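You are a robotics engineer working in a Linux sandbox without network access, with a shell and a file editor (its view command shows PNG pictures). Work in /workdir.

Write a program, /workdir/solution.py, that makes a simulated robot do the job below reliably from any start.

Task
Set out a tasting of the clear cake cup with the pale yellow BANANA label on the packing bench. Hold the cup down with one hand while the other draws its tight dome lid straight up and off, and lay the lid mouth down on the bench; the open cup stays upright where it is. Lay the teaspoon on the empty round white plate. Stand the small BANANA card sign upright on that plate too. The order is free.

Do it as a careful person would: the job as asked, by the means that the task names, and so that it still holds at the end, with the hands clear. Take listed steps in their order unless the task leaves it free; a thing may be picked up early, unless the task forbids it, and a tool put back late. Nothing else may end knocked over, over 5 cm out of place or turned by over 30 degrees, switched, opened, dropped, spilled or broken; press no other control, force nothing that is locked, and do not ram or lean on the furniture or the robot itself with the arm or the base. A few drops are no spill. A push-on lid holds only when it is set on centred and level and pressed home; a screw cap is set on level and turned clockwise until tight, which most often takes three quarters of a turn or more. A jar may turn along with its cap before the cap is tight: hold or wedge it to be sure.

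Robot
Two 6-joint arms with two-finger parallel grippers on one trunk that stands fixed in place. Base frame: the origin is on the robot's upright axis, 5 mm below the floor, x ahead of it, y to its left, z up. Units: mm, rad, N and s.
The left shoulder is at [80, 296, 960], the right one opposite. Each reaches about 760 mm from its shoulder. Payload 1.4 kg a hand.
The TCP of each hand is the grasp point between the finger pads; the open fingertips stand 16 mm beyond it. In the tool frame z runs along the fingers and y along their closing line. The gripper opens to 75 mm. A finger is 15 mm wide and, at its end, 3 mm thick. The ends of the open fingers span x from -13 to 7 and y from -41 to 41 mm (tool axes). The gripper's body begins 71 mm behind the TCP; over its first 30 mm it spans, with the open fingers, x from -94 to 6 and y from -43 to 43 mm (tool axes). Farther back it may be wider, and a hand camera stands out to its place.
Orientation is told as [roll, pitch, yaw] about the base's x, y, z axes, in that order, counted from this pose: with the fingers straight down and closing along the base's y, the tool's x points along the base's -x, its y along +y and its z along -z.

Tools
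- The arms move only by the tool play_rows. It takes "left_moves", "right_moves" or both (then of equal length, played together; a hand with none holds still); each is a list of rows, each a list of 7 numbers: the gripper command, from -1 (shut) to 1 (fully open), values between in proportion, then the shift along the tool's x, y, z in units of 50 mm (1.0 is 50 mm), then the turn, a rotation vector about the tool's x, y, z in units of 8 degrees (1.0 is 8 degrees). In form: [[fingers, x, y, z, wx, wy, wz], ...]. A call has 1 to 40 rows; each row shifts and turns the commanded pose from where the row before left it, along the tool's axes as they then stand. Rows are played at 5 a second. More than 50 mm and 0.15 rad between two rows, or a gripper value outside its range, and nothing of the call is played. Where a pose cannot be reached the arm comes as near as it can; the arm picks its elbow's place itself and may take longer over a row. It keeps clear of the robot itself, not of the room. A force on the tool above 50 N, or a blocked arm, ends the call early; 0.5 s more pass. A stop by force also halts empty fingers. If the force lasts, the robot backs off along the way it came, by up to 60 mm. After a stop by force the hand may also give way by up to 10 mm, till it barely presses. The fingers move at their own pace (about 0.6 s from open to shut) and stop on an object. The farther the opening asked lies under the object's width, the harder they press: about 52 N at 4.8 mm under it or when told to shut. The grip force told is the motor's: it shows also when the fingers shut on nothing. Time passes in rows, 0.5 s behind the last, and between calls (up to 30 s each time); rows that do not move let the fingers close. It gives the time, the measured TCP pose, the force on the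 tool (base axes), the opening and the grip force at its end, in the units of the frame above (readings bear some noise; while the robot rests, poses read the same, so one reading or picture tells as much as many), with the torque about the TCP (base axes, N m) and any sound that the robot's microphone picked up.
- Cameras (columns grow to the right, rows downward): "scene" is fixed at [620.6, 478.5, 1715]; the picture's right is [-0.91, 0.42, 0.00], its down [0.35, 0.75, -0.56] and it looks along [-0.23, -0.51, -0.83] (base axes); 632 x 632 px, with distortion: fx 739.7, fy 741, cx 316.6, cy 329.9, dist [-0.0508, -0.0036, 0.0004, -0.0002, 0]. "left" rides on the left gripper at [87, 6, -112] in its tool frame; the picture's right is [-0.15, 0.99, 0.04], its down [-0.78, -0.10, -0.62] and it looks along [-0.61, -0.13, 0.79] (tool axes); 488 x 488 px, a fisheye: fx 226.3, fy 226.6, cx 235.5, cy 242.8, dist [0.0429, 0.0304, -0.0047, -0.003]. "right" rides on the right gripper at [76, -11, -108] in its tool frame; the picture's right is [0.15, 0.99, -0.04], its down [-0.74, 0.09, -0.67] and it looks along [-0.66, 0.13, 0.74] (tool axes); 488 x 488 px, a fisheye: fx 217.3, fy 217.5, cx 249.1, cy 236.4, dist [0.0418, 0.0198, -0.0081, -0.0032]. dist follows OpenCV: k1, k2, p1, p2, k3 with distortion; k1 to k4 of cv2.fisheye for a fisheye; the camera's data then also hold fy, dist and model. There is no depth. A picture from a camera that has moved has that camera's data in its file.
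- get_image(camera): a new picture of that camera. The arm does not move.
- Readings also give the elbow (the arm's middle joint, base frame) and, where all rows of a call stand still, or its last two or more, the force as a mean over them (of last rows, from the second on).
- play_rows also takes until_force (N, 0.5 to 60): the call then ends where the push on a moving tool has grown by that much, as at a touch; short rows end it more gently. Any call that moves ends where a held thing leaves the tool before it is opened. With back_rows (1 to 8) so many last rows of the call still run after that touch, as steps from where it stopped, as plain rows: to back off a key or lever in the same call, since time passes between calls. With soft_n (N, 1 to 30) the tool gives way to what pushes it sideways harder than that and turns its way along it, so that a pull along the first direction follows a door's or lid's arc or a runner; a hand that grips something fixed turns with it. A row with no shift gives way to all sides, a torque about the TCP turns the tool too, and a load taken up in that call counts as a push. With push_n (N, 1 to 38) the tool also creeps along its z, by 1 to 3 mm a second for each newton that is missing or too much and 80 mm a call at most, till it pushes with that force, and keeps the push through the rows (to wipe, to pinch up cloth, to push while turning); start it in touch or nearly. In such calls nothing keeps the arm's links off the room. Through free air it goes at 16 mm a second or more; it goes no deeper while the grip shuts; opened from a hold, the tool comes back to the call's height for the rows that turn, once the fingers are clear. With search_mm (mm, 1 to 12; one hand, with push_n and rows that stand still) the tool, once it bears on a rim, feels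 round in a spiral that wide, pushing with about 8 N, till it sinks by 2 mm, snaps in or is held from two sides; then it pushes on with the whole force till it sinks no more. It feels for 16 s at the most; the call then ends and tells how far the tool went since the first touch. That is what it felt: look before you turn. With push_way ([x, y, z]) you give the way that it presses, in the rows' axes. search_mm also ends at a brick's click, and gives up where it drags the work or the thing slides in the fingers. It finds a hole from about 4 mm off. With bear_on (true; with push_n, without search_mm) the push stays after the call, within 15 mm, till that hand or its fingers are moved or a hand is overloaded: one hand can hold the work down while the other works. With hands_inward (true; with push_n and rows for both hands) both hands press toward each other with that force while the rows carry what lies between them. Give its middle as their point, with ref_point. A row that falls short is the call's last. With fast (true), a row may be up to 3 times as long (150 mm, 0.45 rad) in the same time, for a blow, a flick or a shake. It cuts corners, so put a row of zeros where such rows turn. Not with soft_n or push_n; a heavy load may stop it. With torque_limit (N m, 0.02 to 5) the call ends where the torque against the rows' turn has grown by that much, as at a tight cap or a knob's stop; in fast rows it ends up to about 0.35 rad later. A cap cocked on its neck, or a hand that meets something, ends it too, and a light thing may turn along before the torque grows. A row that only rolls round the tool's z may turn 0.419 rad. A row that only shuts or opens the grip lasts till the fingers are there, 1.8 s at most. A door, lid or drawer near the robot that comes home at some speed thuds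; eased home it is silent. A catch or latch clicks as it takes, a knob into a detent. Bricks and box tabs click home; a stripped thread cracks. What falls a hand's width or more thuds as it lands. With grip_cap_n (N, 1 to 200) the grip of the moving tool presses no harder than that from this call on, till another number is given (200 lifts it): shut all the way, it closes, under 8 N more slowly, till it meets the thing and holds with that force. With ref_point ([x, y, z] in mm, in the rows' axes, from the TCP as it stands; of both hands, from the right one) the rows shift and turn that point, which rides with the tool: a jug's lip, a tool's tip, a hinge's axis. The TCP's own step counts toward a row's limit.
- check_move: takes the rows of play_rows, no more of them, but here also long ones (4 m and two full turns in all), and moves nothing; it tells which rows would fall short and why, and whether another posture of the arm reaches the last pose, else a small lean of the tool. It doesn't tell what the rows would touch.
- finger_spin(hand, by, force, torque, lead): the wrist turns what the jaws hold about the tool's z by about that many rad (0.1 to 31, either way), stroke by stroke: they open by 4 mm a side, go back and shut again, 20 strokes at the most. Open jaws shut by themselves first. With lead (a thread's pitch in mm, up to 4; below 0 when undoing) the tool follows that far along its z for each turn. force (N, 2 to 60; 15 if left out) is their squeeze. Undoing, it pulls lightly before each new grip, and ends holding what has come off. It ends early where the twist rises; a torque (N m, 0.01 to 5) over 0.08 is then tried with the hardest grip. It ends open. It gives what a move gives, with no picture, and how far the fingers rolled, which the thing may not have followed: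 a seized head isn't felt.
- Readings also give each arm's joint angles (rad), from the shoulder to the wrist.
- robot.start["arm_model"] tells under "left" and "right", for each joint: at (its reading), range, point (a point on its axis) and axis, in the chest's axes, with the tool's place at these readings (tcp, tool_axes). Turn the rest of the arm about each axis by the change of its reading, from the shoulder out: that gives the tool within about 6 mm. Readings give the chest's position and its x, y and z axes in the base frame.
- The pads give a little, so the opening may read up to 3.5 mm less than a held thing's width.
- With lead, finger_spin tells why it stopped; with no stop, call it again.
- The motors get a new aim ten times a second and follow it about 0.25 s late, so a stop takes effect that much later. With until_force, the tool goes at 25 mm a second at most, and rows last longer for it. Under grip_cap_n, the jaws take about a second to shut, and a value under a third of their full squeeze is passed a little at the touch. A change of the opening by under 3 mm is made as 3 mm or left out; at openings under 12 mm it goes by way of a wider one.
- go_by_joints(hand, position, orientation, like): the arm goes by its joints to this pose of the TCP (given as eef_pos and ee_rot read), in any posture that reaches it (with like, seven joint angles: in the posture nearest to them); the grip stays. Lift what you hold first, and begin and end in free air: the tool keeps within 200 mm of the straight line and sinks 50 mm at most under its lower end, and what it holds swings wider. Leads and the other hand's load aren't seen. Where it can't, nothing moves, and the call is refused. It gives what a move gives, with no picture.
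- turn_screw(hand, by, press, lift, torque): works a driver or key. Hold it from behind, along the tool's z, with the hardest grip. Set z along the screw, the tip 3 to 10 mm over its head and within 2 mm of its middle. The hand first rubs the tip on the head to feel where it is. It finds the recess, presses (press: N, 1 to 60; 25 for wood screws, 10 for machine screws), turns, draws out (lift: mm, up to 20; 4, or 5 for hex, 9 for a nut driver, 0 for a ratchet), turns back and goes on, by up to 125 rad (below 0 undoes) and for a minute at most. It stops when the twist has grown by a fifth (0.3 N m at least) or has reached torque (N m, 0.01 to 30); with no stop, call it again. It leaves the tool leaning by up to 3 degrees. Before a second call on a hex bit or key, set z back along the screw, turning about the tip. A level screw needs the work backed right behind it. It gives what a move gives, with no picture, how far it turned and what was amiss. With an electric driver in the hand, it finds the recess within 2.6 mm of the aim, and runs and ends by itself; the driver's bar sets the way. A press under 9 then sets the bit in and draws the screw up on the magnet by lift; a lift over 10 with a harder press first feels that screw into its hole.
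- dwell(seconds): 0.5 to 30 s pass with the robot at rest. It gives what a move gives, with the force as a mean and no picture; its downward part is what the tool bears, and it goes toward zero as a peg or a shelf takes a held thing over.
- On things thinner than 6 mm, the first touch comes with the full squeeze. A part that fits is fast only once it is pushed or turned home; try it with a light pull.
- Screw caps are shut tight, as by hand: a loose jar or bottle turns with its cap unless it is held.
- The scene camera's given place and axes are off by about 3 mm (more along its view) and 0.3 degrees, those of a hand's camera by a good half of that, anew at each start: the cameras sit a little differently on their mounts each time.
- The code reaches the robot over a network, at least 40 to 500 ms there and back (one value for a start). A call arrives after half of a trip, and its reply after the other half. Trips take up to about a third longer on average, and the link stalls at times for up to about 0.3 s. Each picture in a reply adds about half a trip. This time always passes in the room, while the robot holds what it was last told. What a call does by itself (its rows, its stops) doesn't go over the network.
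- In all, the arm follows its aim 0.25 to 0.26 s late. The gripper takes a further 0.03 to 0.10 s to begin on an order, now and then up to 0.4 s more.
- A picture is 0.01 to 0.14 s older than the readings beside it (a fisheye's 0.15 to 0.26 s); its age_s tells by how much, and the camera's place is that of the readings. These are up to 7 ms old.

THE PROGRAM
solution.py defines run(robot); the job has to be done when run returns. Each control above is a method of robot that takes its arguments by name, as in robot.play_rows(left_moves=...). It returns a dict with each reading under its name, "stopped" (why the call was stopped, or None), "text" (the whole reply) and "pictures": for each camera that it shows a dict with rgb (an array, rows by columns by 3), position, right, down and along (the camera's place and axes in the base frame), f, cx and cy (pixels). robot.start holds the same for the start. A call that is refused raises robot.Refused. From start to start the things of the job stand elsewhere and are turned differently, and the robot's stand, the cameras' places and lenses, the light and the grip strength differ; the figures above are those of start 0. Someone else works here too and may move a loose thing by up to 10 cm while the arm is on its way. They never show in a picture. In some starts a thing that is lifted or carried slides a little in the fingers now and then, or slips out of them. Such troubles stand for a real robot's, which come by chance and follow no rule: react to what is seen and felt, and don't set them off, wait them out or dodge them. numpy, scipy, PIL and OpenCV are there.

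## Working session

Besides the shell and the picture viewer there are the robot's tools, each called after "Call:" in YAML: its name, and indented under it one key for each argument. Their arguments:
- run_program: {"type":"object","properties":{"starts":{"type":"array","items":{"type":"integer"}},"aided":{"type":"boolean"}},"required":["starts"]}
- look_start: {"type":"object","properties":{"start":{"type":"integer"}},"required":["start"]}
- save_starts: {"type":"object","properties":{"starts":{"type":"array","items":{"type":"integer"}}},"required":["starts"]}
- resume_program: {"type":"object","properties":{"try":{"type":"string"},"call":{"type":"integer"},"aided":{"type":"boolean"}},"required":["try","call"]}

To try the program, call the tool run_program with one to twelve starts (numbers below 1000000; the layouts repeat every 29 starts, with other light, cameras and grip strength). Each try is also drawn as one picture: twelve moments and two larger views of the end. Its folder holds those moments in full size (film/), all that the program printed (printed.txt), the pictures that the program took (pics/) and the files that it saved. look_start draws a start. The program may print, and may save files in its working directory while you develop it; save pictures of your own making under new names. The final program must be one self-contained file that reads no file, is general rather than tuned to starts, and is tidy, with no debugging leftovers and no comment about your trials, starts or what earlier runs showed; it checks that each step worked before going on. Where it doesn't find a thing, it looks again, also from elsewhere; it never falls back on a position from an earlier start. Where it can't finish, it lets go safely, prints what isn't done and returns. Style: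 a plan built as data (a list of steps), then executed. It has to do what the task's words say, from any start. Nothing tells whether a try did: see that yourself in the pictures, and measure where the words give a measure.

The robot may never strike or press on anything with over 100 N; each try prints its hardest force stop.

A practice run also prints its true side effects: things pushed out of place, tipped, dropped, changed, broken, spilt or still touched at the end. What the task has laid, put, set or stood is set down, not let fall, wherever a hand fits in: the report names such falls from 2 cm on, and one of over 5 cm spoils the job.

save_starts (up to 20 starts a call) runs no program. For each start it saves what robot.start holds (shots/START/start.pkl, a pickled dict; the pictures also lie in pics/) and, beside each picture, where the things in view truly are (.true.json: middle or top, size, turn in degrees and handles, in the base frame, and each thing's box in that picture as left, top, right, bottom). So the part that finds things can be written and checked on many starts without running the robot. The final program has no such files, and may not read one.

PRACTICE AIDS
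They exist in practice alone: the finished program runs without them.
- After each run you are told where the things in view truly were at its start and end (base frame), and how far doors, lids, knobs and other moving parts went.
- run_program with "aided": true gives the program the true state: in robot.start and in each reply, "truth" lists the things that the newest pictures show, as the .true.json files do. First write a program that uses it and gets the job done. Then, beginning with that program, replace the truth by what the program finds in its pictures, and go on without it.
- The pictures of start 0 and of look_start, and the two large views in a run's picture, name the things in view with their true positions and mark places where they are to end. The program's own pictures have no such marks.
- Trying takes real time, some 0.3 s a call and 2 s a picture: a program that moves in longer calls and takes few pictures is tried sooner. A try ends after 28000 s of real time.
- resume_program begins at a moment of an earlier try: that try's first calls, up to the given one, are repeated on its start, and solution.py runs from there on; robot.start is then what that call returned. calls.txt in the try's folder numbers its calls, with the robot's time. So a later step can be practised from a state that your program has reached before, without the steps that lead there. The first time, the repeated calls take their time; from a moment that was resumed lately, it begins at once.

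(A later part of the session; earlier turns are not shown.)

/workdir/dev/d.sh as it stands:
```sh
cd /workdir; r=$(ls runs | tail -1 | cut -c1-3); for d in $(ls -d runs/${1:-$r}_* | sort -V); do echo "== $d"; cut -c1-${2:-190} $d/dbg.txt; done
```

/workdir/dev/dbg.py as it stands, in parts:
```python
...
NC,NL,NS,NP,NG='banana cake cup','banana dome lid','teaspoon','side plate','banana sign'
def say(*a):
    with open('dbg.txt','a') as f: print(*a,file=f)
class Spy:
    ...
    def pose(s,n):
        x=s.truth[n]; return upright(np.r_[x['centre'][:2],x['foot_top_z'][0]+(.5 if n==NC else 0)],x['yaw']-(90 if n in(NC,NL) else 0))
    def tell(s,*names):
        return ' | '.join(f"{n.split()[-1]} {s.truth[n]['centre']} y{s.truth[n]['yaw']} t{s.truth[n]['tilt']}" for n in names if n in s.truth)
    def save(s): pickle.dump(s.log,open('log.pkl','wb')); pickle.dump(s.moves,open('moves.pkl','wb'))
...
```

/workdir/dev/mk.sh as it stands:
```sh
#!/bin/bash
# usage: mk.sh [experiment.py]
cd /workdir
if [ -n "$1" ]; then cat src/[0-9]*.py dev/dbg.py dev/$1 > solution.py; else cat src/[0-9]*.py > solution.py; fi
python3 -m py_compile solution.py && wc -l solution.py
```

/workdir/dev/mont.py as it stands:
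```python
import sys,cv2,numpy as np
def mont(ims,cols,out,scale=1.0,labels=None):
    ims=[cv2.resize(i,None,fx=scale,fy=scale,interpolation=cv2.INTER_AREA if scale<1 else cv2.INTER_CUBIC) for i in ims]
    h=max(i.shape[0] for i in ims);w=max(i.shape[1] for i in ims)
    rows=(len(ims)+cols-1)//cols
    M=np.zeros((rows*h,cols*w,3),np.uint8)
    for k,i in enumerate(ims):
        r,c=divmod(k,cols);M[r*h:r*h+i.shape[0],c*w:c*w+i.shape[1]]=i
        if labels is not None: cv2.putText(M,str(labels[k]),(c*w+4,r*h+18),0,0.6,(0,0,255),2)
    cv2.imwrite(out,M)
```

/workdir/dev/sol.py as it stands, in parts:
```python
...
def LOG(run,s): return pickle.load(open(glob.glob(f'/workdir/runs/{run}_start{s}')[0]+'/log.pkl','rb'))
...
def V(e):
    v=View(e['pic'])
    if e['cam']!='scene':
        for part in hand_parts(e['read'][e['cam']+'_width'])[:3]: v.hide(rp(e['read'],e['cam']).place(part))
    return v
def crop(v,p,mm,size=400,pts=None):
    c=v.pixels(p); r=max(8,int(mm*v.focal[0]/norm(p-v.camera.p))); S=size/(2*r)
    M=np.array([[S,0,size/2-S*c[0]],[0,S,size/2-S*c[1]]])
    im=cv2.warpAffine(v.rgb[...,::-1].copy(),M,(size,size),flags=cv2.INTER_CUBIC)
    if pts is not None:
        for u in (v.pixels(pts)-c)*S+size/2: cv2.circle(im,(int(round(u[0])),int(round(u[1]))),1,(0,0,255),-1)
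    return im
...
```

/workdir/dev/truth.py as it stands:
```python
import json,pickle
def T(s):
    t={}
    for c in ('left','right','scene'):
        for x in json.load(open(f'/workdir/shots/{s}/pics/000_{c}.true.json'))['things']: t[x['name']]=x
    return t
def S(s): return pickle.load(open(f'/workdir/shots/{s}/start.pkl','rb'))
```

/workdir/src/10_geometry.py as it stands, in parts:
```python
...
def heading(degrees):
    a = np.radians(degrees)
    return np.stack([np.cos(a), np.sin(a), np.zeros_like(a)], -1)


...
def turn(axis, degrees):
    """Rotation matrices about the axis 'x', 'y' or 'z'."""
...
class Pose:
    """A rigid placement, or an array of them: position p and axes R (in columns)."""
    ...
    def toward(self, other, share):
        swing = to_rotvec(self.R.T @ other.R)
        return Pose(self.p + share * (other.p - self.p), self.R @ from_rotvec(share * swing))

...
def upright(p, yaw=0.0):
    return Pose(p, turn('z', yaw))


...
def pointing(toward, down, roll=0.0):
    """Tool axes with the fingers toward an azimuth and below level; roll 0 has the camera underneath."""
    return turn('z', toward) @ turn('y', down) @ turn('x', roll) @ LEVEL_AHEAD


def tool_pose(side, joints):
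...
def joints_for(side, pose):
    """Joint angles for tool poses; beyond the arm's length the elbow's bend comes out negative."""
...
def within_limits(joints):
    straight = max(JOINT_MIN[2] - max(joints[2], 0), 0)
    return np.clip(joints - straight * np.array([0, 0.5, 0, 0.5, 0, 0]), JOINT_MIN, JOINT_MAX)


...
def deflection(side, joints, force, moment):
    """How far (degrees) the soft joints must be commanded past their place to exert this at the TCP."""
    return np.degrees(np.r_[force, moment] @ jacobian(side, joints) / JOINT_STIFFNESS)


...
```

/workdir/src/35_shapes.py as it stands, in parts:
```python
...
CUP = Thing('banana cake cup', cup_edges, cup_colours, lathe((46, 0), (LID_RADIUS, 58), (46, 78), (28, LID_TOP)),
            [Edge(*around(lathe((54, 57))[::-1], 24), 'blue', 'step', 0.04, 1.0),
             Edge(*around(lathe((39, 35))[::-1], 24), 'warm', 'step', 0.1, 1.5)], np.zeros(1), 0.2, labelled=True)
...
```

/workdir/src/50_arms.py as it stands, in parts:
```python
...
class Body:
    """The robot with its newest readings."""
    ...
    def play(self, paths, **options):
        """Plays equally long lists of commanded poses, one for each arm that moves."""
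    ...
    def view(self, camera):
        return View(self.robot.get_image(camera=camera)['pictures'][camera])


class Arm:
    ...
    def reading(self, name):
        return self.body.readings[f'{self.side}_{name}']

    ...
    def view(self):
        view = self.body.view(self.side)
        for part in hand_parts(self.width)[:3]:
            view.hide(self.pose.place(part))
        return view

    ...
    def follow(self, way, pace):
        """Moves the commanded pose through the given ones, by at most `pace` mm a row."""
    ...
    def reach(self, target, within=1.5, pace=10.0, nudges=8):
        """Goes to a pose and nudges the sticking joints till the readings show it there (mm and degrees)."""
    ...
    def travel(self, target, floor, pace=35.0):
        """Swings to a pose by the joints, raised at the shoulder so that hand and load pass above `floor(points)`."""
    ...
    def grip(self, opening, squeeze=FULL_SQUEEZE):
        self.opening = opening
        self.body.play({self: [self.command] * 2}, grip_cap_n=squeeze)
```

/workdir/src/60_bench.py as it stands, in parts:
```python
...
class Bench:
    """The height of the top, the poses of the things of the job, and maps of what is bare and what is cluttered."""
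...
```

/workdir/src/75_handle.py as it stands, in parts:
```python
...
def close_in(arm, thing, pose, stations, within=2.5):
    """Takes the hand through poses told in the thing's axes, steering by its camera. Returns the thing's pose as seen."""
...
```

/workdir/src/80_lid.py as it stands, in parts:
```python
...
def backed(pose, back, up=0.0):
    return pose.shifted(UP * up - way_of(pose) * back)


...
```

Call:
run_program:
  starts: [2,7]
  aided: true

```text
start 2: the program ran to its end; ended at 67 s after 59 calls; force stops 0; side effects: the hand isn't clear of cup banana; picture: runs/021_start2/film.png
truly, at the start (base frame, mm): banana cake cup middle [551.0, 234.0, 919.0], turned -87.0 degrees; teaspoon middle [553.0, 118.0, 898.0], turned 5.0 degrees; side plate middle [495.0, -54.0, 901.0], turned 11.0 degrees; banana sign middle [556.0, -291.0, 916.0], turned 32.0 degrees; small banana cake middle [551.0, 234.0, 925.0], turned -59.0 degrees; banana dome lid middle [551.0, 234.0, 966.0], turned -87.0 degrees; right bench cupboard door middle [405.0, -398.0, 501.0], turned to 0.0 degrees (shut 0.0, open 108.0); spare silk sunflower middle [725.0, -303.0, 942.0], turned 89.0 degrees; bud pot middle [722.0, -303.0, 917.0], turned 90.0 degrees; left bench cupboard door middle [410.0, 169.0, 501.0], turned to 0.0 degrees (shut 0.0, open 108.0); cream jug middle [683.0, -131.0, 941.0], turned 129.0 degrees; glass of glaze middle [661.0, 70.0, 934.0], turned 116.0 degrees
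truly, at the end (base frame, mm): banana cake cup middle [573.0, 258.0, 919.0], turned -80.0 degrees; teaspoon middle [553.0, 118.0, 898.0], turned 5.0 degrees; side plate middle [495.0, -54.0, 901.0], turned 11.0 degrees; banana sign middle [556.0, -291.0, 916.0], turned 32.0 degrees; banana dome lid middle [573.0, 258.0, 966.0], turned -80.0 degrees; small banana cake middle [573.0, 258.0, 925.0], turned -56.0 degrees; glass of glaze middle [661.0, 70.0, 934.0], turned 116.0 degrees; microwave timer dial middle [780.0, 58.0, 988.0], turned to 0.0 degrees (shut 0.0, open 300.0); microwave door middle [810.0, 287.0, 1032.0], turned to 0.0 degrees (shut 0.0, open 100.0); microwave power dial middle [780.0, 58.0, 1086.0], turned to 180.0 degrees (shut 0.0, open 180.0); cream jug middle [683.0, -131.0, 941.0], turned 129.0 degrees
truly, parts that move: right bench cupboard door turns from 0 (shut) to 108 (open) degrees: 0 at the start, 0 to 0 on the way, 0 at the end; left bench cupboard door turns from 0 (shut) to 108 (open) degrees: 0 at the start, 0 to 0 on the way, 0 at the end; microwave door turns from 0 (shut) to 100 (open) degrees: 0 at the start, 0 to 0 on the way, 0 at the end; microwave timer dial turns from 0 (shut) to 300 (open) degrees: 0 at the start, 0 to 0 on the way, 0 at the end; microwave power dial turns from 0 (shut) to 180 (open) degrees: 180 at the start, 180 to 180 on the way, 180 at the end

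start 7: the program ran to its end; ended at 61 s after 56 calls; force stops 0; side effects: the hand isn't clear of spoon; cup banana was moved or tipped; picture: runs/021_start7/film.png
truly, at the start (base frame, mm): banana cake cup middle [511.0, 146.0, 938.0], turned -79.0 degrees; teaspoon middle [409.0, 35.0, 917.0], turned 135.0 degrees; side plate middle [460.0, -155.0, 920.0], turned 89.0 degrees; banana sign middle [514.0, -306.0, 935.0], turned -132.0 degrees; banana dome lid middle [511.0, 146.0, 984.0], turned -79.0 degrees; small banana cake middle [511.0, 146.0, 944.0], turned -51.0 degrees; carrot dome lid middle [595.0, -594.0, 984.0], turned -57.0 degrees; small carrot cake middle [595.0, -594.0, 944.0], turned -130.0 degrees; carrot cake cup middle [595.0, -594.0, 938.0], turned -57.0 degrees
truly, at the end (base frame, mm): banana cake cup middle [546.0, 178.0, 938.0], turned -72.0 degrees; teaspoon middle [409.0, 35.0, 917.0], turned 135.0 degrees; side plate middle [460.0, -155.0, 920.0], turned 89.0 degrees; banana sign middle [514.0, -306.0, 935.0], turned -132.0 degrees; banana dome lid middle [546.0, 178.0, 984.0], turned -72.0 degrees; small banana cake middle [546.0, 179.0, 944.0], turned -46.0 degrees; glass of glaze middle [668.0, -82.0, 952.0], turned 67.0 degrees; microwave timer dial middle [738.0, -15.0, 1007.0], turned to 0.0 degrees (shut 0.0, open 300.0); microwave door middle [768.0, 214.0, 1051.0], turned to 0.0 degrees (shut 0.0, open 100.0); microwave power dial middle [738.0, -15.0, 1104.0], turned to 180.0 degrees (shut 0.0, open 180.0); cream jug middle [648.0, -198.0, 960.0], turned -138.0 degrees
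truly, parts that move: microwave door turns from 0 (shut) to 100 (open) degrees: 0 at the start, 0 to 0 on the way, 0 at the end; microwave timer dial turns from 0 (shut) to 300 (open) degrees: 0 at the start, 0 to 0 on the way, 0 at the end; microwave power dial turns from 0 (shut) to 180 (open) degrees: 180 at the start, 180 to 180 on the way, 180 at the end
```

```bash
cd /workdir && bash dev/d.sh "" 120
```

```text
== runs/021_start2
24 w 24.1 F 0.0 moved 0 t 0 [947.0, 984.0] hand 0.4 0.1
19 w 19.1 F 0.1 moved 0 t 0 [947.0, 984.0] hand 0.4 0.0
15.5 w 15.1 F 0.0 moved 0 t 0 [947.0, 984.0] hand 0.4 -0.1
12 w 12.1 F 0.1 moved 0 t 0 [947.0, 985.0] hand 0.4 -0.5
8.5 w 9.5 F 6.8 moved -0 t 1 [947.0, 986.0] hand 0.3 -1.3
5 w 4.8 F 0.1 moved 22 t 0 [947.0, 984.0] hand 0.5 -2.0
0 w 0.0 F 43.5 moved 22 t 0 [947.0, 984.0] hand 0.6 -2.1
24 w 24.1 F 0.0 moved 0 t 0 [947.0, 984.0] hand 0.1 0.0
20.5 w 20.0 F 0.1 moved 0 t 0 [947.0, 984.0] hand 0.1 -0.1
17 w 17.0 F 0.2 moved 0 t 0 [947.0, 984.0] hand 0.1 -0.1
13.5 w 13.0 F 0.1 moved 0 t 1 [947.0, 987.0] hand 0.1 0.0
10 w 10.1 F 0.1 moved 0 t 1 [947.0, 987.0] hand 0.1 -1.3
6.5 w 5.7 F 0.2 moved 0 t 2 [946.0, 989.0] hand 0.3 -2.2
0 w 0.0 F 43.9 moved 5 t 0 [947.0, 984.0] hand 0.2 -3.0
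== runs/021_start7
24 w 24.0 F 0.1 moved 0 t 0 [966.0, 1003.0] hand -0.0 -2.9
19 w 19.0 F 0.1 moved 0 t 0 [966.0, 1003.0] hand -0.2 -3.9
15.5 w 15.0 F 0.0 moved 0 t 0 [966.0, 1003.0] hand -0.2 -4.0
12 w 12.0 F 0.2 moved 0 t 0 [966.0, 1003.0] hand -0.2 -4.0
8.5 w 8.2 F 0.6 moved 1 t 0 [966.0, 1003.0] hand -0.2 -3.8
5 w 6.0 F 0.2 moved 2 t 1 [965.0, 1004.0] hand -0.1 -3.8
0 w 0.0 F 45.6 moved 16 t 0 [966.0, 1003.0] hand -0.1 -3.8
24 w 24.0 F 0.1 moved 0 t 0 [966.0, 1003.0] hand -0.3 -1.1
20.5 w 20.0 F 0.0 moved 0 t 0 [966.0, 1003.0] hand -0.2 -1.0
17 w 17.0 F 0.1 moved 0 t 0 [966.0, 1004.0] hand -0.3 -1.1
13.5 w 13.0 F 0.6 moved 0 t 1 [965.0, 1006.0] hand -0.3 -1.2
10 w 10.0 F 0.2 moved -1 t 2 [965.0, 1007.0] hand -0.2 -1.6
6.5 w 7.0 F 0.3 moved -1 t 2 [965.0, 1008.0] hand -0.1 -3.0
0 w 0.0 F 46.3 moved 20 t 0 [966.0, 1003.0] hand -0.2 -3.4
```

```bash
cd /workdir && tail -4 runs/012_start5/calls.txt | cut -c1-100; cat > dev/h8.py <<'E'
def run(robot):
    spy=Spy(robot); b=Body(spy); L,R=b.arms; R.opening=0; spy.tag='x'
    try:
        L.follow([backed(L.command,40,10),backed(L.command,50,120)],15)
        R.travel(Pose((440,0,1060),pointing(80,-12,-90)),lambda p:0,12); R.view(); b.view('scene'); say(R.width,spy.tell(NL))
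        c=np.array(spy.truth[NL]['centre']); L.opening=66
        def at(r,z=0): return Pose(c,turn('z',-80))@Pose((-r-16,0,z),pointing(0,0,90))
        L.travel(at(110),lambda p:1000); L.reach(at(80)); L.view()
        for r in (15,):
            L.reach(at(r)); L.view(); L.grip(0,5); L.view(); say(r,L.width,R.width,spy.tell(NL))
        R.grip(50); R.follow([backed(R.command,40)],10); say(L.width,spy.tell(NL)); R.view()
        for cap in (15,200):
            L.grip(0,cap); say(L.width,spy.tell(NL)); L.view()
    except Setback as e: say('SETBACK',e)
    finally: spy.save()
E
bash dev/mk.sh h8.py
```

```text
60 78.7 s play_rows
61 80.1 s play_rows
62 80.5 s get_image
63 80.9 s get_image
1170 solution.py
```

Call:
resume_program:
  try: "012_start5"
  call: 63
  aided: true

```text
start 5: the program ran to its end; ended at 117 s after 21 calls; force stops 0; side effects: cup banana/cap is still touched; picture: runs/022_start5/film.png
truly, at the start (base frame, mm): banana cake cup middle [563.0, 204.0, 929.0], turned -98.0 degrees; teaspoon middle [539.0, 33.0, 908.0], turned -4.0 degrees; side plate middle [484.0, -140.0, 911.0], turned 91.0 degrees; banana sign middle [544.0, -360.0, 926.0], turned -40.0 degrees; small banana cake middle [563.0, 204.0, 935.0], turned -70.0 degrees; banana dome lid middle [563.0, 204.0, 976.0], turned -98.0 degrees; cream jug middle [687.0, -193.0, 951.0], turned 134.0 degrees; right bench cupboard door middle [415.0, -450.0, 511.0], turned to 0.0 degrees (shut 0.0, open 108.0); bud pot middle [732.0, -357.0, 927.0], turned 89.0 degrees; spare silk sunflower middle [735.0, -357.0, 952.0], turned 89.0 degrees; left bench cupboard door middle [423.0, 117.0, 511.0], turned to 0.0 degrees (shut 0.0, open 108.0); carrot cake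 cup middle [688.0, -532.0, 929.0], turned -41.0 degrees; small carrot cake middle [688.0, -532.0, 935.0], turned -114.0 degrees
truly, at the end (base frame, mm): banana cake cup middle [567.0, 199.0, 929.0], turned -103.0 degrees; teaspoon middle [539.0, 33.0, 908.0], turned -4.0 degrees; side plate middle [484.0, -140.0, 911.0], turned 91.0 degrees; banana sign middle [544.0, -360.0, 926.0], turned -40.0 degrees; banana dome lid middle [452.0, 68.0, 1069.0], turned -47.0 degrees; small banana cake middle [566.0, 199.0, 935.0], turned -79.0 degrees; glass of glaze middle [733.0, -98.0, 943.0], turned 45.0 degrees; cream jug middle [687.0, -193.0, 951.0], turned 134.0 degrees; microwave timer dial middle [793.0, 4.0, 998.0], turned to 0.0 degrees (shut 0.0, open 300.0); microwave door middle [824.0, 233.0, 1042.0], turned to 0.0 degrees (shut 0.0, open 100.0)
truly, parts that move: right bench cupboard door turns from 0 (shut) to 108 (open) degrees: 0 at the start, 0 to 0 on the way, 0 at the end; left bench cupboard door turns from 0 (shut) to 108 (open) degrees: 0 at the start, 0 to 0 on the way, 0 at the end; microwave door turns from 0 (shut) to 100 (open) degrees: 0 at the start, 0 to 0 on the way, 0 at the end; microwave timer dial turns from 0 (shut) to 300 (open) degrees: 0 at the start, 0 to 0 on the way, 0 at the end; microwave power dial turns from 0 (shut) to 180 (open) degrees: 180 at the start, 180 to 180 on the way, 180 at the end
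```

```bash
cd /workdir && ls runs | tail -1; bash dev/d.sh "" 120
```

```text
022_start5
== runs/022_start5
   ! 1 None [('left hand out of reach, approached as far as the arm can', 'row 5 (row 5: joint 4 at its end (1 is at the
7.7 lid [450.0, 65.0, 1074.0] y-48.0 t4
15 38.6 7.2 lid [450.0, 66.0, 1072.0] y-48.0 t6
   ! 16 None [('right hand out of reach, approached as far as the arm can', 'row 2 (row 2: joint 4 at its end (1 is at t
38.6 lid [450.0, 66.0, 1072.0] y-47.0 t5
38.3 lid [450.0, 66.0, 1072.0] y-47.0 t5
34.1 lid [451.0, 68.0, 1069.0] y-47.0 t4
```

```bash
cd /workdir && cat > dev/h9.py <<'E'
def exert(b,rest,loads,n=4):
    aims={a:tool_pose(a.side,within_limits(rest[a]+deflection(a.side,rest[a],f,np.zeros(3)))) for a,f in loads.items()}
    b.play({a:[a.command.toward(aim,(i+1)/n) for i in range(n)] for a,aim in aims.items()})
def work(spy,b):
    bench=Bench(); bench.level=spy.pose(NP).p[2]; L,R=b.arms
    cup0=cup=spy.pose(NC); h=cup.yaw+90
    hold=upright((0,0,0),90)@Pose((-27,0,33),pointing(0,50,180))@Pose((-7,0,-16))
    spy.tag='hold'
    L.travel(cup@backed(hold,50,35),bench.high_road)
    cup=close_in(L,CUP,cup,[backed(hold,50,35),backed(hold,20,5)],1.5); L.reach(cup@hold,1.2,nudges=4)
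    spy.tag='push'; R.opening=8; cup=cup0
    def at(r,z): return upright((0,0,0),-108)@Pose((-r,0,z),pointing(0,16,-90))@Pose((0,0,-16))
    R.travel(cup@at(95,85),bench.high_road)
    cup=close_in(R,CUP,cup,[at(95,85),at(70,35)],1.5); R.reach(cup@at(46,33),1.2,nudges=4)
    rest={a:joints_for(a.side,a.command) for a in b.arms}; d=heading(h+170)
    F=lambda: 'BL %.1f BR %.1f'%(np.dot(L.reading('wrist_force'),d),np.dot(R.reading('wrist_force'),d))
    say(F(),spy.tell(NC))
    exert(b,rest,{L:-8*d,R:8*d},12); say(F(),spy.tell(NC)); L.view(); R.view()
    for op in (71.5,68,64.5,61,57.5,54,50,46):
        L.grip(op); say(op,'w',L.width,'S',L.reading('grip_force'),F(),spy.tell(NC))
    exert(b,rest,{L:0*d,R:0*d},12)
E
bash dev/mk.sh h9.py
```

```text
1176 solution.py
```

Call:
run_program:
  starts: [7,36,65]
  aided: true

```text
start 7: the program ran to its end; ended at 51 s after 38 calls; force stops 0; side effects: cup banana is still touched; picture: runs/023_start7/film.png
truly, at the start (base frame, mm): banana cake cup middle [511.0, 146.0, 938.0], turned -79.0 degrees; teaspoon middle [409.0, 35.0, 917.0], turned 135.0 degrees; side plate middle [460.0, -155.0, 920.0], turned 89.0 degrees; banana sign middle [514.0, -306.0, 935.0], turned -132.0 degrees; banana dome lid middle [511.0, 146.0, 984.0], turned -79.0 degrees; small banana cake middle [511.0, 146.0, 944.0], turned -51.0 degrees; carrot dome lid middle [595.0, -594.0, 984.0], turned -57.0 degrees; small carrot cake middle [595.0, -594.0, 944.0], turned -130.0 degrees; carrot cake cup middle [595.0, -594.0, 938.0], turned -57.0 degrees
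truly, at the end (base frame, mm): banana cake cup middle [517.0, 147.0, 938.0], turned -81.0 degrees; teaspoon middle [409.0, 35.0, 917.0], turned 135.0 degrees; side plate middle [460.0, -155.0, 920.0], turned 89.0 degrees; banana sign middle [514.0, -306.0, 935.0], turned -132.0 degrees; small banana cake middle [517.0, 146.0, 944.0], turned -54.0 degrees; banana dome lid middle [517.0, 147.0, 984.0], turned -81.0 degrees; glass of glaze middle [668.0, -82.0, 952.0], turned 67.0 degrees; microwave timer dial middle [738.0, -15.0, 1007.0], turned to 0.0 degrees (shut 0.0, open 300.0); microwave door middle [768.0, 214.0, 1051.0], turned to 0.0 degrees (shut 0.0, open 100.0); microwave power dial middle [738.0, -15.0, 1104.0], turned to 180.0 degrees (shut 0.0, open 180.0); cream jug middle [648.0, -198.0, 960.0], turned -138.0 degrees; microwave turntable middle [934.0, 204.0, 958.0], turned to 0.0 degrees (shut 0.0, open 90.0)
truly, parts that move: microwave door turns from 0 (shut) to 100 (open) degrees: 0 at the start, 0 to 0 on the way, 0 at the end; microwave timer dial turns from 0 (shut) to 300 (open) degrees: 0 at the start, 0 to 0 on the way, 0 at the end; microwave power dial turns from 0 (shut) to 180 (open) degrees: 180 at the start, 180 to 180 on the way, 180 at the end; microwave turntable turns from 0 (shut) to 90 (open) degrees: 0 at the start, 0 to 0 on the way, 0 at the end

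start 36: the program ran to its end; ended at 55 s after 33 calls; force stops 0; side effects: cup banana is still touched; picture: runs/023_start36/film.png
truly, at the start (base frame, mm): banana cake cup middle [511.0, 146.0, 938.0], turned -79.0 degrees; teaspoon middle [409.0, 35.0, 917.0], turned 135.0 degrees; side plate middle [460.0, -155.0, 920.0], turned 89.0 degrees; banana sign middle [514.0, -306.0, 935.0], turned -132.0 degrees; banana dome lid middle [511.0, 146.0, 984.0], turned -79.0 degrees; small banana cake middle [511.0, 146.0, 944.0], turned -51.0 degrees; carrot dome lid middle [595.0, -594.0, 984.0], turned -57.0 degrees; small carrot cake middle [595.0, -594.0, 944.0], turned -130.0 degrees; carrot cake cup middle [595.0, -594.0, 938.0], turned -57.0 degrees
truly, at the end (base frame, mm): banana cake cup middle [516.0, 150.0, 938.0], turned -81.0 degrees; teaspoon middle [409.0, 35.0, 917.0], turned 135.0 degrees; side plate middle [460.0, -155.0, 920.0], turned 89.0 degrees; banana sign middle [514.0, -306.0, 935.0], turned -132.0 degrees; small banana cake middle [516.0, 150.0, 944.0], turned -53.0 degrees; banana dome lid middle [516.0, 150.0, 984.0], turned -81.0 degrees; glass of glaze middle [668.0, -82.0, 952.0], turned 67.0 degrees; microwave timer dial middle [738.0, -15.0, 1007.0], turned to 0.0 degrees (shut 0.0, open 300.0); microwave door middle [768.0, 214.0, 1051.0], turned to 0.0 degrees (shut 0.0, open 100.0); microwave power dial middle [738.0, -15.0, 1104.0], turned to 180.0 degrees (shut 0.0, open 180.0); cream jug middle [648.0, -198.0, 960.0], turned -138.0 degrees; microwave turntable middle [934.0, 204.0, 958.0], turned to 0.0 degrees (shut 0.0, open 90.0)
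truly, parts that move: microwave door turns from 0 (shut) to 100 (open) degrees: 0 at the start, 0 to 0 on the way, 0 at the end; microwave timer dial turns from 0 (shut) to 300 (open) degrees: 0 at the start, 0 to 0 on the way, 0 at the end; microwave power dial turns from 0 (shut) to 180 (open) degrees: 180 at the start, 180 to 180 on the way, 180 at the end; microwave turntable turns from 0 (shut) to 90 (open) degrees: 0 at the start, 0 to 0 on the way, 0 at the end

start 65: the program ran to its end; ended at 48 s after 31 calls; force stops 0; side effects: cup banana is still touched; picture: runs/023_start65/film.png
truly, at the start (base frame, mm): banana cake cup middle [511.0, 146.0, 938.0], turned -79.0 degrees; teaspoon middle [409.0, 35.0, 917.0], turned 135.0 degrees; side plate middle [460.0, -155.0, 920.0], turned 89.0 degrees; banana sign middle [514.0, -306.0, 935.0], turned -132.0 degrees; banana dome lid middle [511.0, 146.0, 984.0], turned -79.0 degrees; small banana cake middle [511.0, 146.0, 944.0], turned -51.0 degrees; carrot dome lid middle [595.0, -594.0, 984.0], turned -57.0 degrees; small carrot cake middle [595.0, -594.0, 944.0], turned -130.0 degrees; carrot cake cup middle [595.0, -594.0, 938.0], turned -57.0 degrees
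truly, at the end (base frame, mm): banana cake cup middle [515.0, 139.0, 938.0], turned -81.0 degrees; teaspoon middle [409.0, 35.0, 917.0], turned 135.0 degrees; side plate middle [460.0, -155.0, 920.0], turned 89.0 degrees; banana sign middle [514.0, -306.0, 935.0], turned -132.0 degrees; small banana cake middle [515.0, 140.0, 944.0], turned -54.0 degrees; banana dome lid middle [515.0, 139.0, 984.0], turned -81.0 degrees; glass of glaze middle [668.0, -82.0, 952.0], turned 67.0 degrees; microwave timer dial middle [738.0, -15.0, 1007.0], turned to 0.0 degrees (shut 0.0, open 300.0); microwave door middle [768.0, 214.0, 1051.0], turned to 0.0 degrees (shut 0.0, open 100.0); microwave power dial middle [738.0, -15.0, 1104.0], turned to 180.0 degrees (shut 0.0, open 180.0); cream jug middle [648.0, -198.0, 960.0], turned -138.0 degrees
truly, parts that move: microwave door turns from 0 (shut) to 100 (open) degrees: 0 at the start, 0 to 0 on the way, 0 at the end; microwave timer dial turns from 0 (shut) to 300 (open) degrees: 0 at the start, 0 to 0 on the way, 0 at the end; microwave power dial turns from 0 (shut) to 180 (open) degrees: 180 at the start, 180 to 180 on the way, 180 at the end
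```

```bash
cd /workdir && bash dev/d.sh "" 120
```

```text
== runs/023_start7
BL 0.8 BR -3.8 cup [512.0, 146.0, 938.0] y-80.0 t0
BL 7.9 BR -8.8 cup [513.0, 147.0, 938.0] y-81.0 t0
71.5 w 71.0 S 9.7 BL 5.8 BR -9.5 cup [515.0, 148.0, 938.0] y-82.0 t0
68 w 66.8 S 6.7 BL 8.3 BR -9.6 cup [516.0, 147.0, 938.0] y-82.0 t0
   ! 38 stopped in row 2 (left hand): the held thing left the tool; the commanded pose is now the measured one [('stoppe
SETBACK a move was stopped: stopped in row 2 (left hand): the held thing left the tool; the commanded pose is now the me
== runs/023_start36
BL -0.4 BR -2.9 cup [514.0, 148.0, 938.0] y-78.0 t0
BL 5.5 BR -8.2 cup [515.0, 149.0, 938.0] y-80.0 t0
71.5 w 73.4 S 23.8 BL 6.0 BR -8.9 cup [515.0, 149.0, 938.0] y-80.0 t0
68 w 72.4 S 36.7 BL 7.0 BR -8.8 cup [515.0, 149.0, 938.0] y-81.0 t0
64.5 w 71.1 S 52.5 BL 6.5 BR -9.2 cup [515.0, 150.0, 938.0] y-81.0 t0
61 w 71.1 S 52.7 BL 7.2 BR -9.4 cup [515.0, 150.0, 938.0] y-81.0 t0
57.5 w 71.1 S 52.9 BL 6.9 BR -9.0 cup [515.0, 149.0, 938.0] y-81.0 t0
54 w 71.1 S 52.8 BL 6.5 BR -8.8 cup [515.0, 149.0, 938.0] y-81.0 t0
50 w 71.1 S 53.7 BL 7.1 BR -8.9 cup [515.0, 149.0, 938.0] y-81.0 t0
46 w 71.1 S 52.9 BL 7.3 BR -9.4 cup [515.0, 149.0, 938.0] y-81.0 t0
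== runs/023_start65
BL 0.7 BR -2.5 cup [510.0, 144.0, 938.0] y-82.0 t0
BL 6.6 BR -8.0 cup [511.0, 144.0, 938.0] y-83.0 t0
71.5 w 73.3 S 21.2 BL 6.8 BR -7.2 cup [511.0, 144.0, 938.0] y-84.0 t0
68 w 72.2 S 34.0 BL 8.3 BR -8.1 cup [511.0, 144.0, 938.0] y-83.0 t0
64.5 w 69.5 S 37.7 BL 8.4 BR -9.1 cup [511.0, 143.0, 938.0] y-83.0 t0
61 w 65.4 S 33.0 BL 8.3 BR -8.5 cup [512.0, 142.0, 938.0] y-82.0 t0
57.5 w 63.1 S 39.3 BL 8.4 BR -8.8 cup [512.0, 142.0, 938.0] y-82.0 t0
54 w 61.2 S 48.9 BL 8.7 BR -7.7 cup [513.0, 141.0, 938.0] y-82.0 t0
50 w 61.2 S 49.4 BL 8.3 BR -10.5 cup [513.0, 141.0, 938.0] y-82.0 t0
46 w 61.2 S 49.0 BL 8.7 BR -9.6 cup [513.0, 141.0, 938.0] y-82.0 t0
```

```bash
cd /workdir && python3 - <<'E'
exec(open('/workdir/dev/sol.py').read())
L=LOG('022',5); ims=[];lab=[]
for e in L[:1]+L[-5:]:
    v=V(e); t=e['truth'][NL]; print(e['cam'],t['centre'],t['tilt'],t['foot_top_z'],e['read']['left_width'],e['read']['left_eef_pos'])
    ims.append(crop(v,np.array(t['centre']),95,330)); lab.append(e['cam'])
mont(ims,3,'/workdir/dev/z.png',1,lab)
E
```

```text
right [450.0, 65.0, 1074.0] 4 [1050.0, 1099.0] 74.8 [543.0, 279.6, 983.1]
left [450.0, 66.0, 1074.0] 5 [1049.0, 1099.0] 65.8 [445.1, 95.5, 1074.3]
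left [450.0, 66.0, 1072.0] 6 [1047.0, 1097.0] 38.6 [445.7, 95.2, 1073.0]
right [450.0, 66.0, 1072.0] 5 [1047.0, 1097.0] 38.6 [445.7, 95.3, 1073.0]
left [451.0, 66.0, 1072.0] 5 [1047.0, 1097.0] 38.3 [445.7, 95.3, 1073.0]
left [452.0, 68.0, 1069.0] 4 [1045.0, 1092.0] 34.1 [445.7, 95.3, 1073.0]
```

View /workdir/dev/z.png

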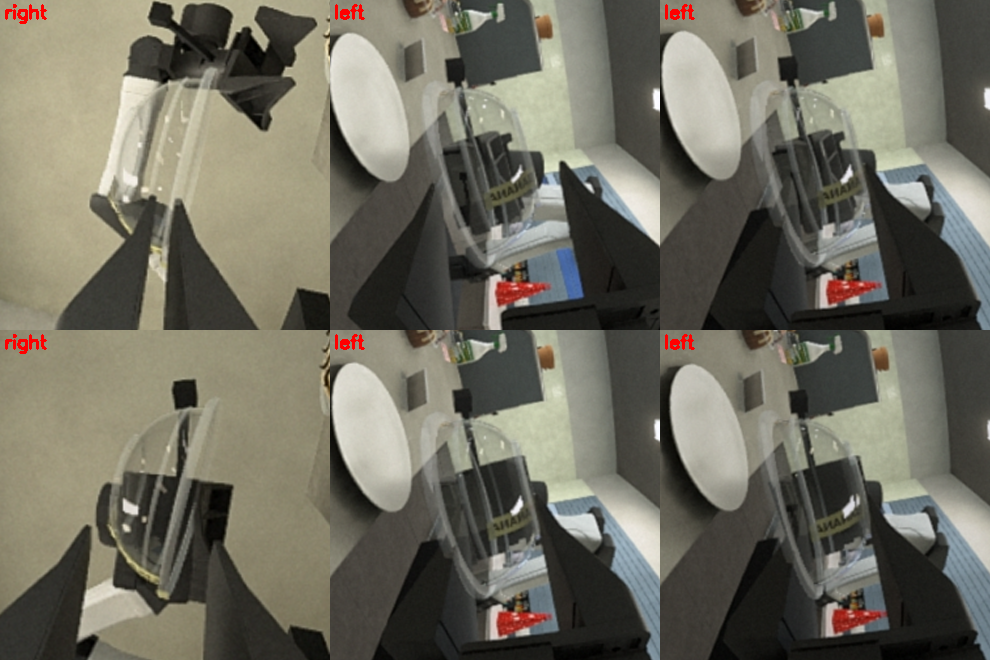

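```bash
cd /workdir && cat > dev/h8.py <<'E'
def run(robot):
    spy=Spy(robot); b=Body(spy); L,R=b.arms; R.opening=0; spy.tag='x'
    try:
        L.follow([backed(L.command,40,10),backed(L.command,50,120)],15)
        R.travel(Pose((440,0,1080),pointing(70,-15,-90)),lambda p:0,12); R.view(); say(R.width,spy.tell(NL))
        c=np.array(spy.truth[NL]['centre']); L.opening=66
        def at(r,z=0): return Pose(c,turn('z',-80))@Pose((-r-16,0,z),pointing(0,0,90))
        L.travel(at(110),lambda p:1000); L.reach(at(80)); L.reach(at(12)); L.grip(0,5); say(L.width,R.width,spy.tell(NL))
        p=R.pose; R.grip(30); R.reach(backed(p,-9,4),1); R.view(); say(L.width,spy.tell(NL))
        R.grip(0,4); R.view(); say(R.width,L.width,spy.tell(NL))
        L.grip(70); R.view(); say(R.width,spy.tell(NL)); L.reach(at(90),5); R.view(); say(R.width,spy.tell(NL))
        for cap in (15,200):
            R.grip(0,cap); say(R.width,spy.tell(NL)); R.view()
    except Setback as e: say('SETBACK',e)
    finally: spy.save()
E
bash dev/mk.sh h8.py
```

```text
1170 solution.py
```

Call:
resume_program:
  try: "012_start5"
  call: 63
  aided: true

```text
start 5: the program ran to its end; ended at 88 s after 2 calls; force stops 0; side effects: none; picture: runs/024_start5/film.png
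truly, at the start (base frame, mm): banana cake cup middle [563.0, 204.0, 929.0], turned -98.0 degrees; teaspoon middle [539.0, 33.0, 908.0], turned -4.0 degrees; side plate middle [484.0, -140.0, 911.0], turned 91.0 degrees; banana sign middle [544.0, -360.0, 926.0], turned -40.0 degrees; small banana cake middle [563.0, 204.0, 935.0], turned -70.0 degrees; banana dome lid middle [563.0, 204.0, 976.0], turned -98.0 degrees; cream jug middle [687.0, -193.0, 951.0], turned 134.0 degrees; right bench cupboard door middle [415.0, -450.0, 511.0], turned to 0.0 degrees (shut 0.0, open 108.0); bud pot middle [732.0, -357.0, 927.0], turned 89.0 degrees; spare silk sunflower middle [735.0, -357.0, 952.0], turned 89.0 degrees; left bench cupboard door middle [423.0, 117.0, 511.0], turned to 0.0 degrees (shut 0.0, open 108.0); carrot cake cup middle [688.0, -532.0, 929.0], turned -41.0 degrees; small carrot cake middle [688.0, -532.0, 935.0], turned -114.0 degrees
truly, at the end (base frame, mm): banana cake cup middle [572.0, 206.0, 929.0], turned -104.0 degrees; teaspoon middle [539.0, 33.0, 908.0], turned -4.0 degrees; side plate middle [484.0, -140.0, 911.0], turned 91.0 degrees; banana sign middle [544.0, -360.0, 926.0], turned -40.0 degrees; small banana cake middle [571.0, 205.0, 935.0], turned -79.0 degrees; banana dome lid middle [433.0, 134.0, 922.0], turned -10.0 degrees; microwave door middle [824.0, 233.0, 1042.0], turned to 0.0 degrees (shut 0.0, open 100.0); glass of glaze middle [733.0, -98.0, 943.0], turned 45.0 degrees; cream jug middle [687.0, -193.0, 951.0], turned 134.0 degrees; microwave timer dial middle [793.0, 4.0, 998.0], turned to 0.0 degrees (shut 0.0, open 300.0)
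truly, parts that move: right bench cupboard door turns from 0 (shut) to 108 (open) degrees: 0 at the start, 0 to 0 on the way, 0 at the end; left bench cupboard door turns from 0 (shut) to 108 (open) degrees: 0 at the start, 0 to 0 on the way, 0 at the end; microwave door turns from 0 (shut) to 100 (open) degrees: 0 at the start, 0 to 0 on the way, 0 at the end; microwave timer dial turns from 0 (shut) to 300 (open) degrees: 0 at the start, 0 to 0 on the way, 0 at the end; microwave turntable turns from 0 (shut) to 90 (open) degrees: 0 at the start, 0 to 0 on the way, 0 at the end
```

```bash
cd /workdir && bash dev/d.sh "" 100; python3 - <<'E'
exec(open('/workdir/dev/sol.py').read())
L=LOG('024',5); ims=[];lab=[]
for e in L[:1]+L[-5:]:
    v=V(e); t=e['truth'][NL]
    ims.append(crop(v,np.array(t['centre']),95,300)); lab.append(e['cam'])
mont(ims,6,'/workdir/dev/z.png',1,lab)
E
```

```text
== runs/024_start5
   ! 1 None [('left hand out of reach, approached as far as the arm can', 'row 5 (row 5: joint 4 at 
   ! 2 stopped in row 18 (right hand): the held thing left the tool; the commanded pose is now the m
SETBACK a move was stopped: stopped in row 18 (right hand): the held thing left the tool; the commanTraceback (most recent call last):
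  File "<stdin>", line 6, in <module>
  File "/workdir/dev/mont.py", line 4, in mont
    h=max(i.shape[0] for i in ims);w=max(i.shape[1] for i in ims)
ValueError: max() iterable argument is empty
```

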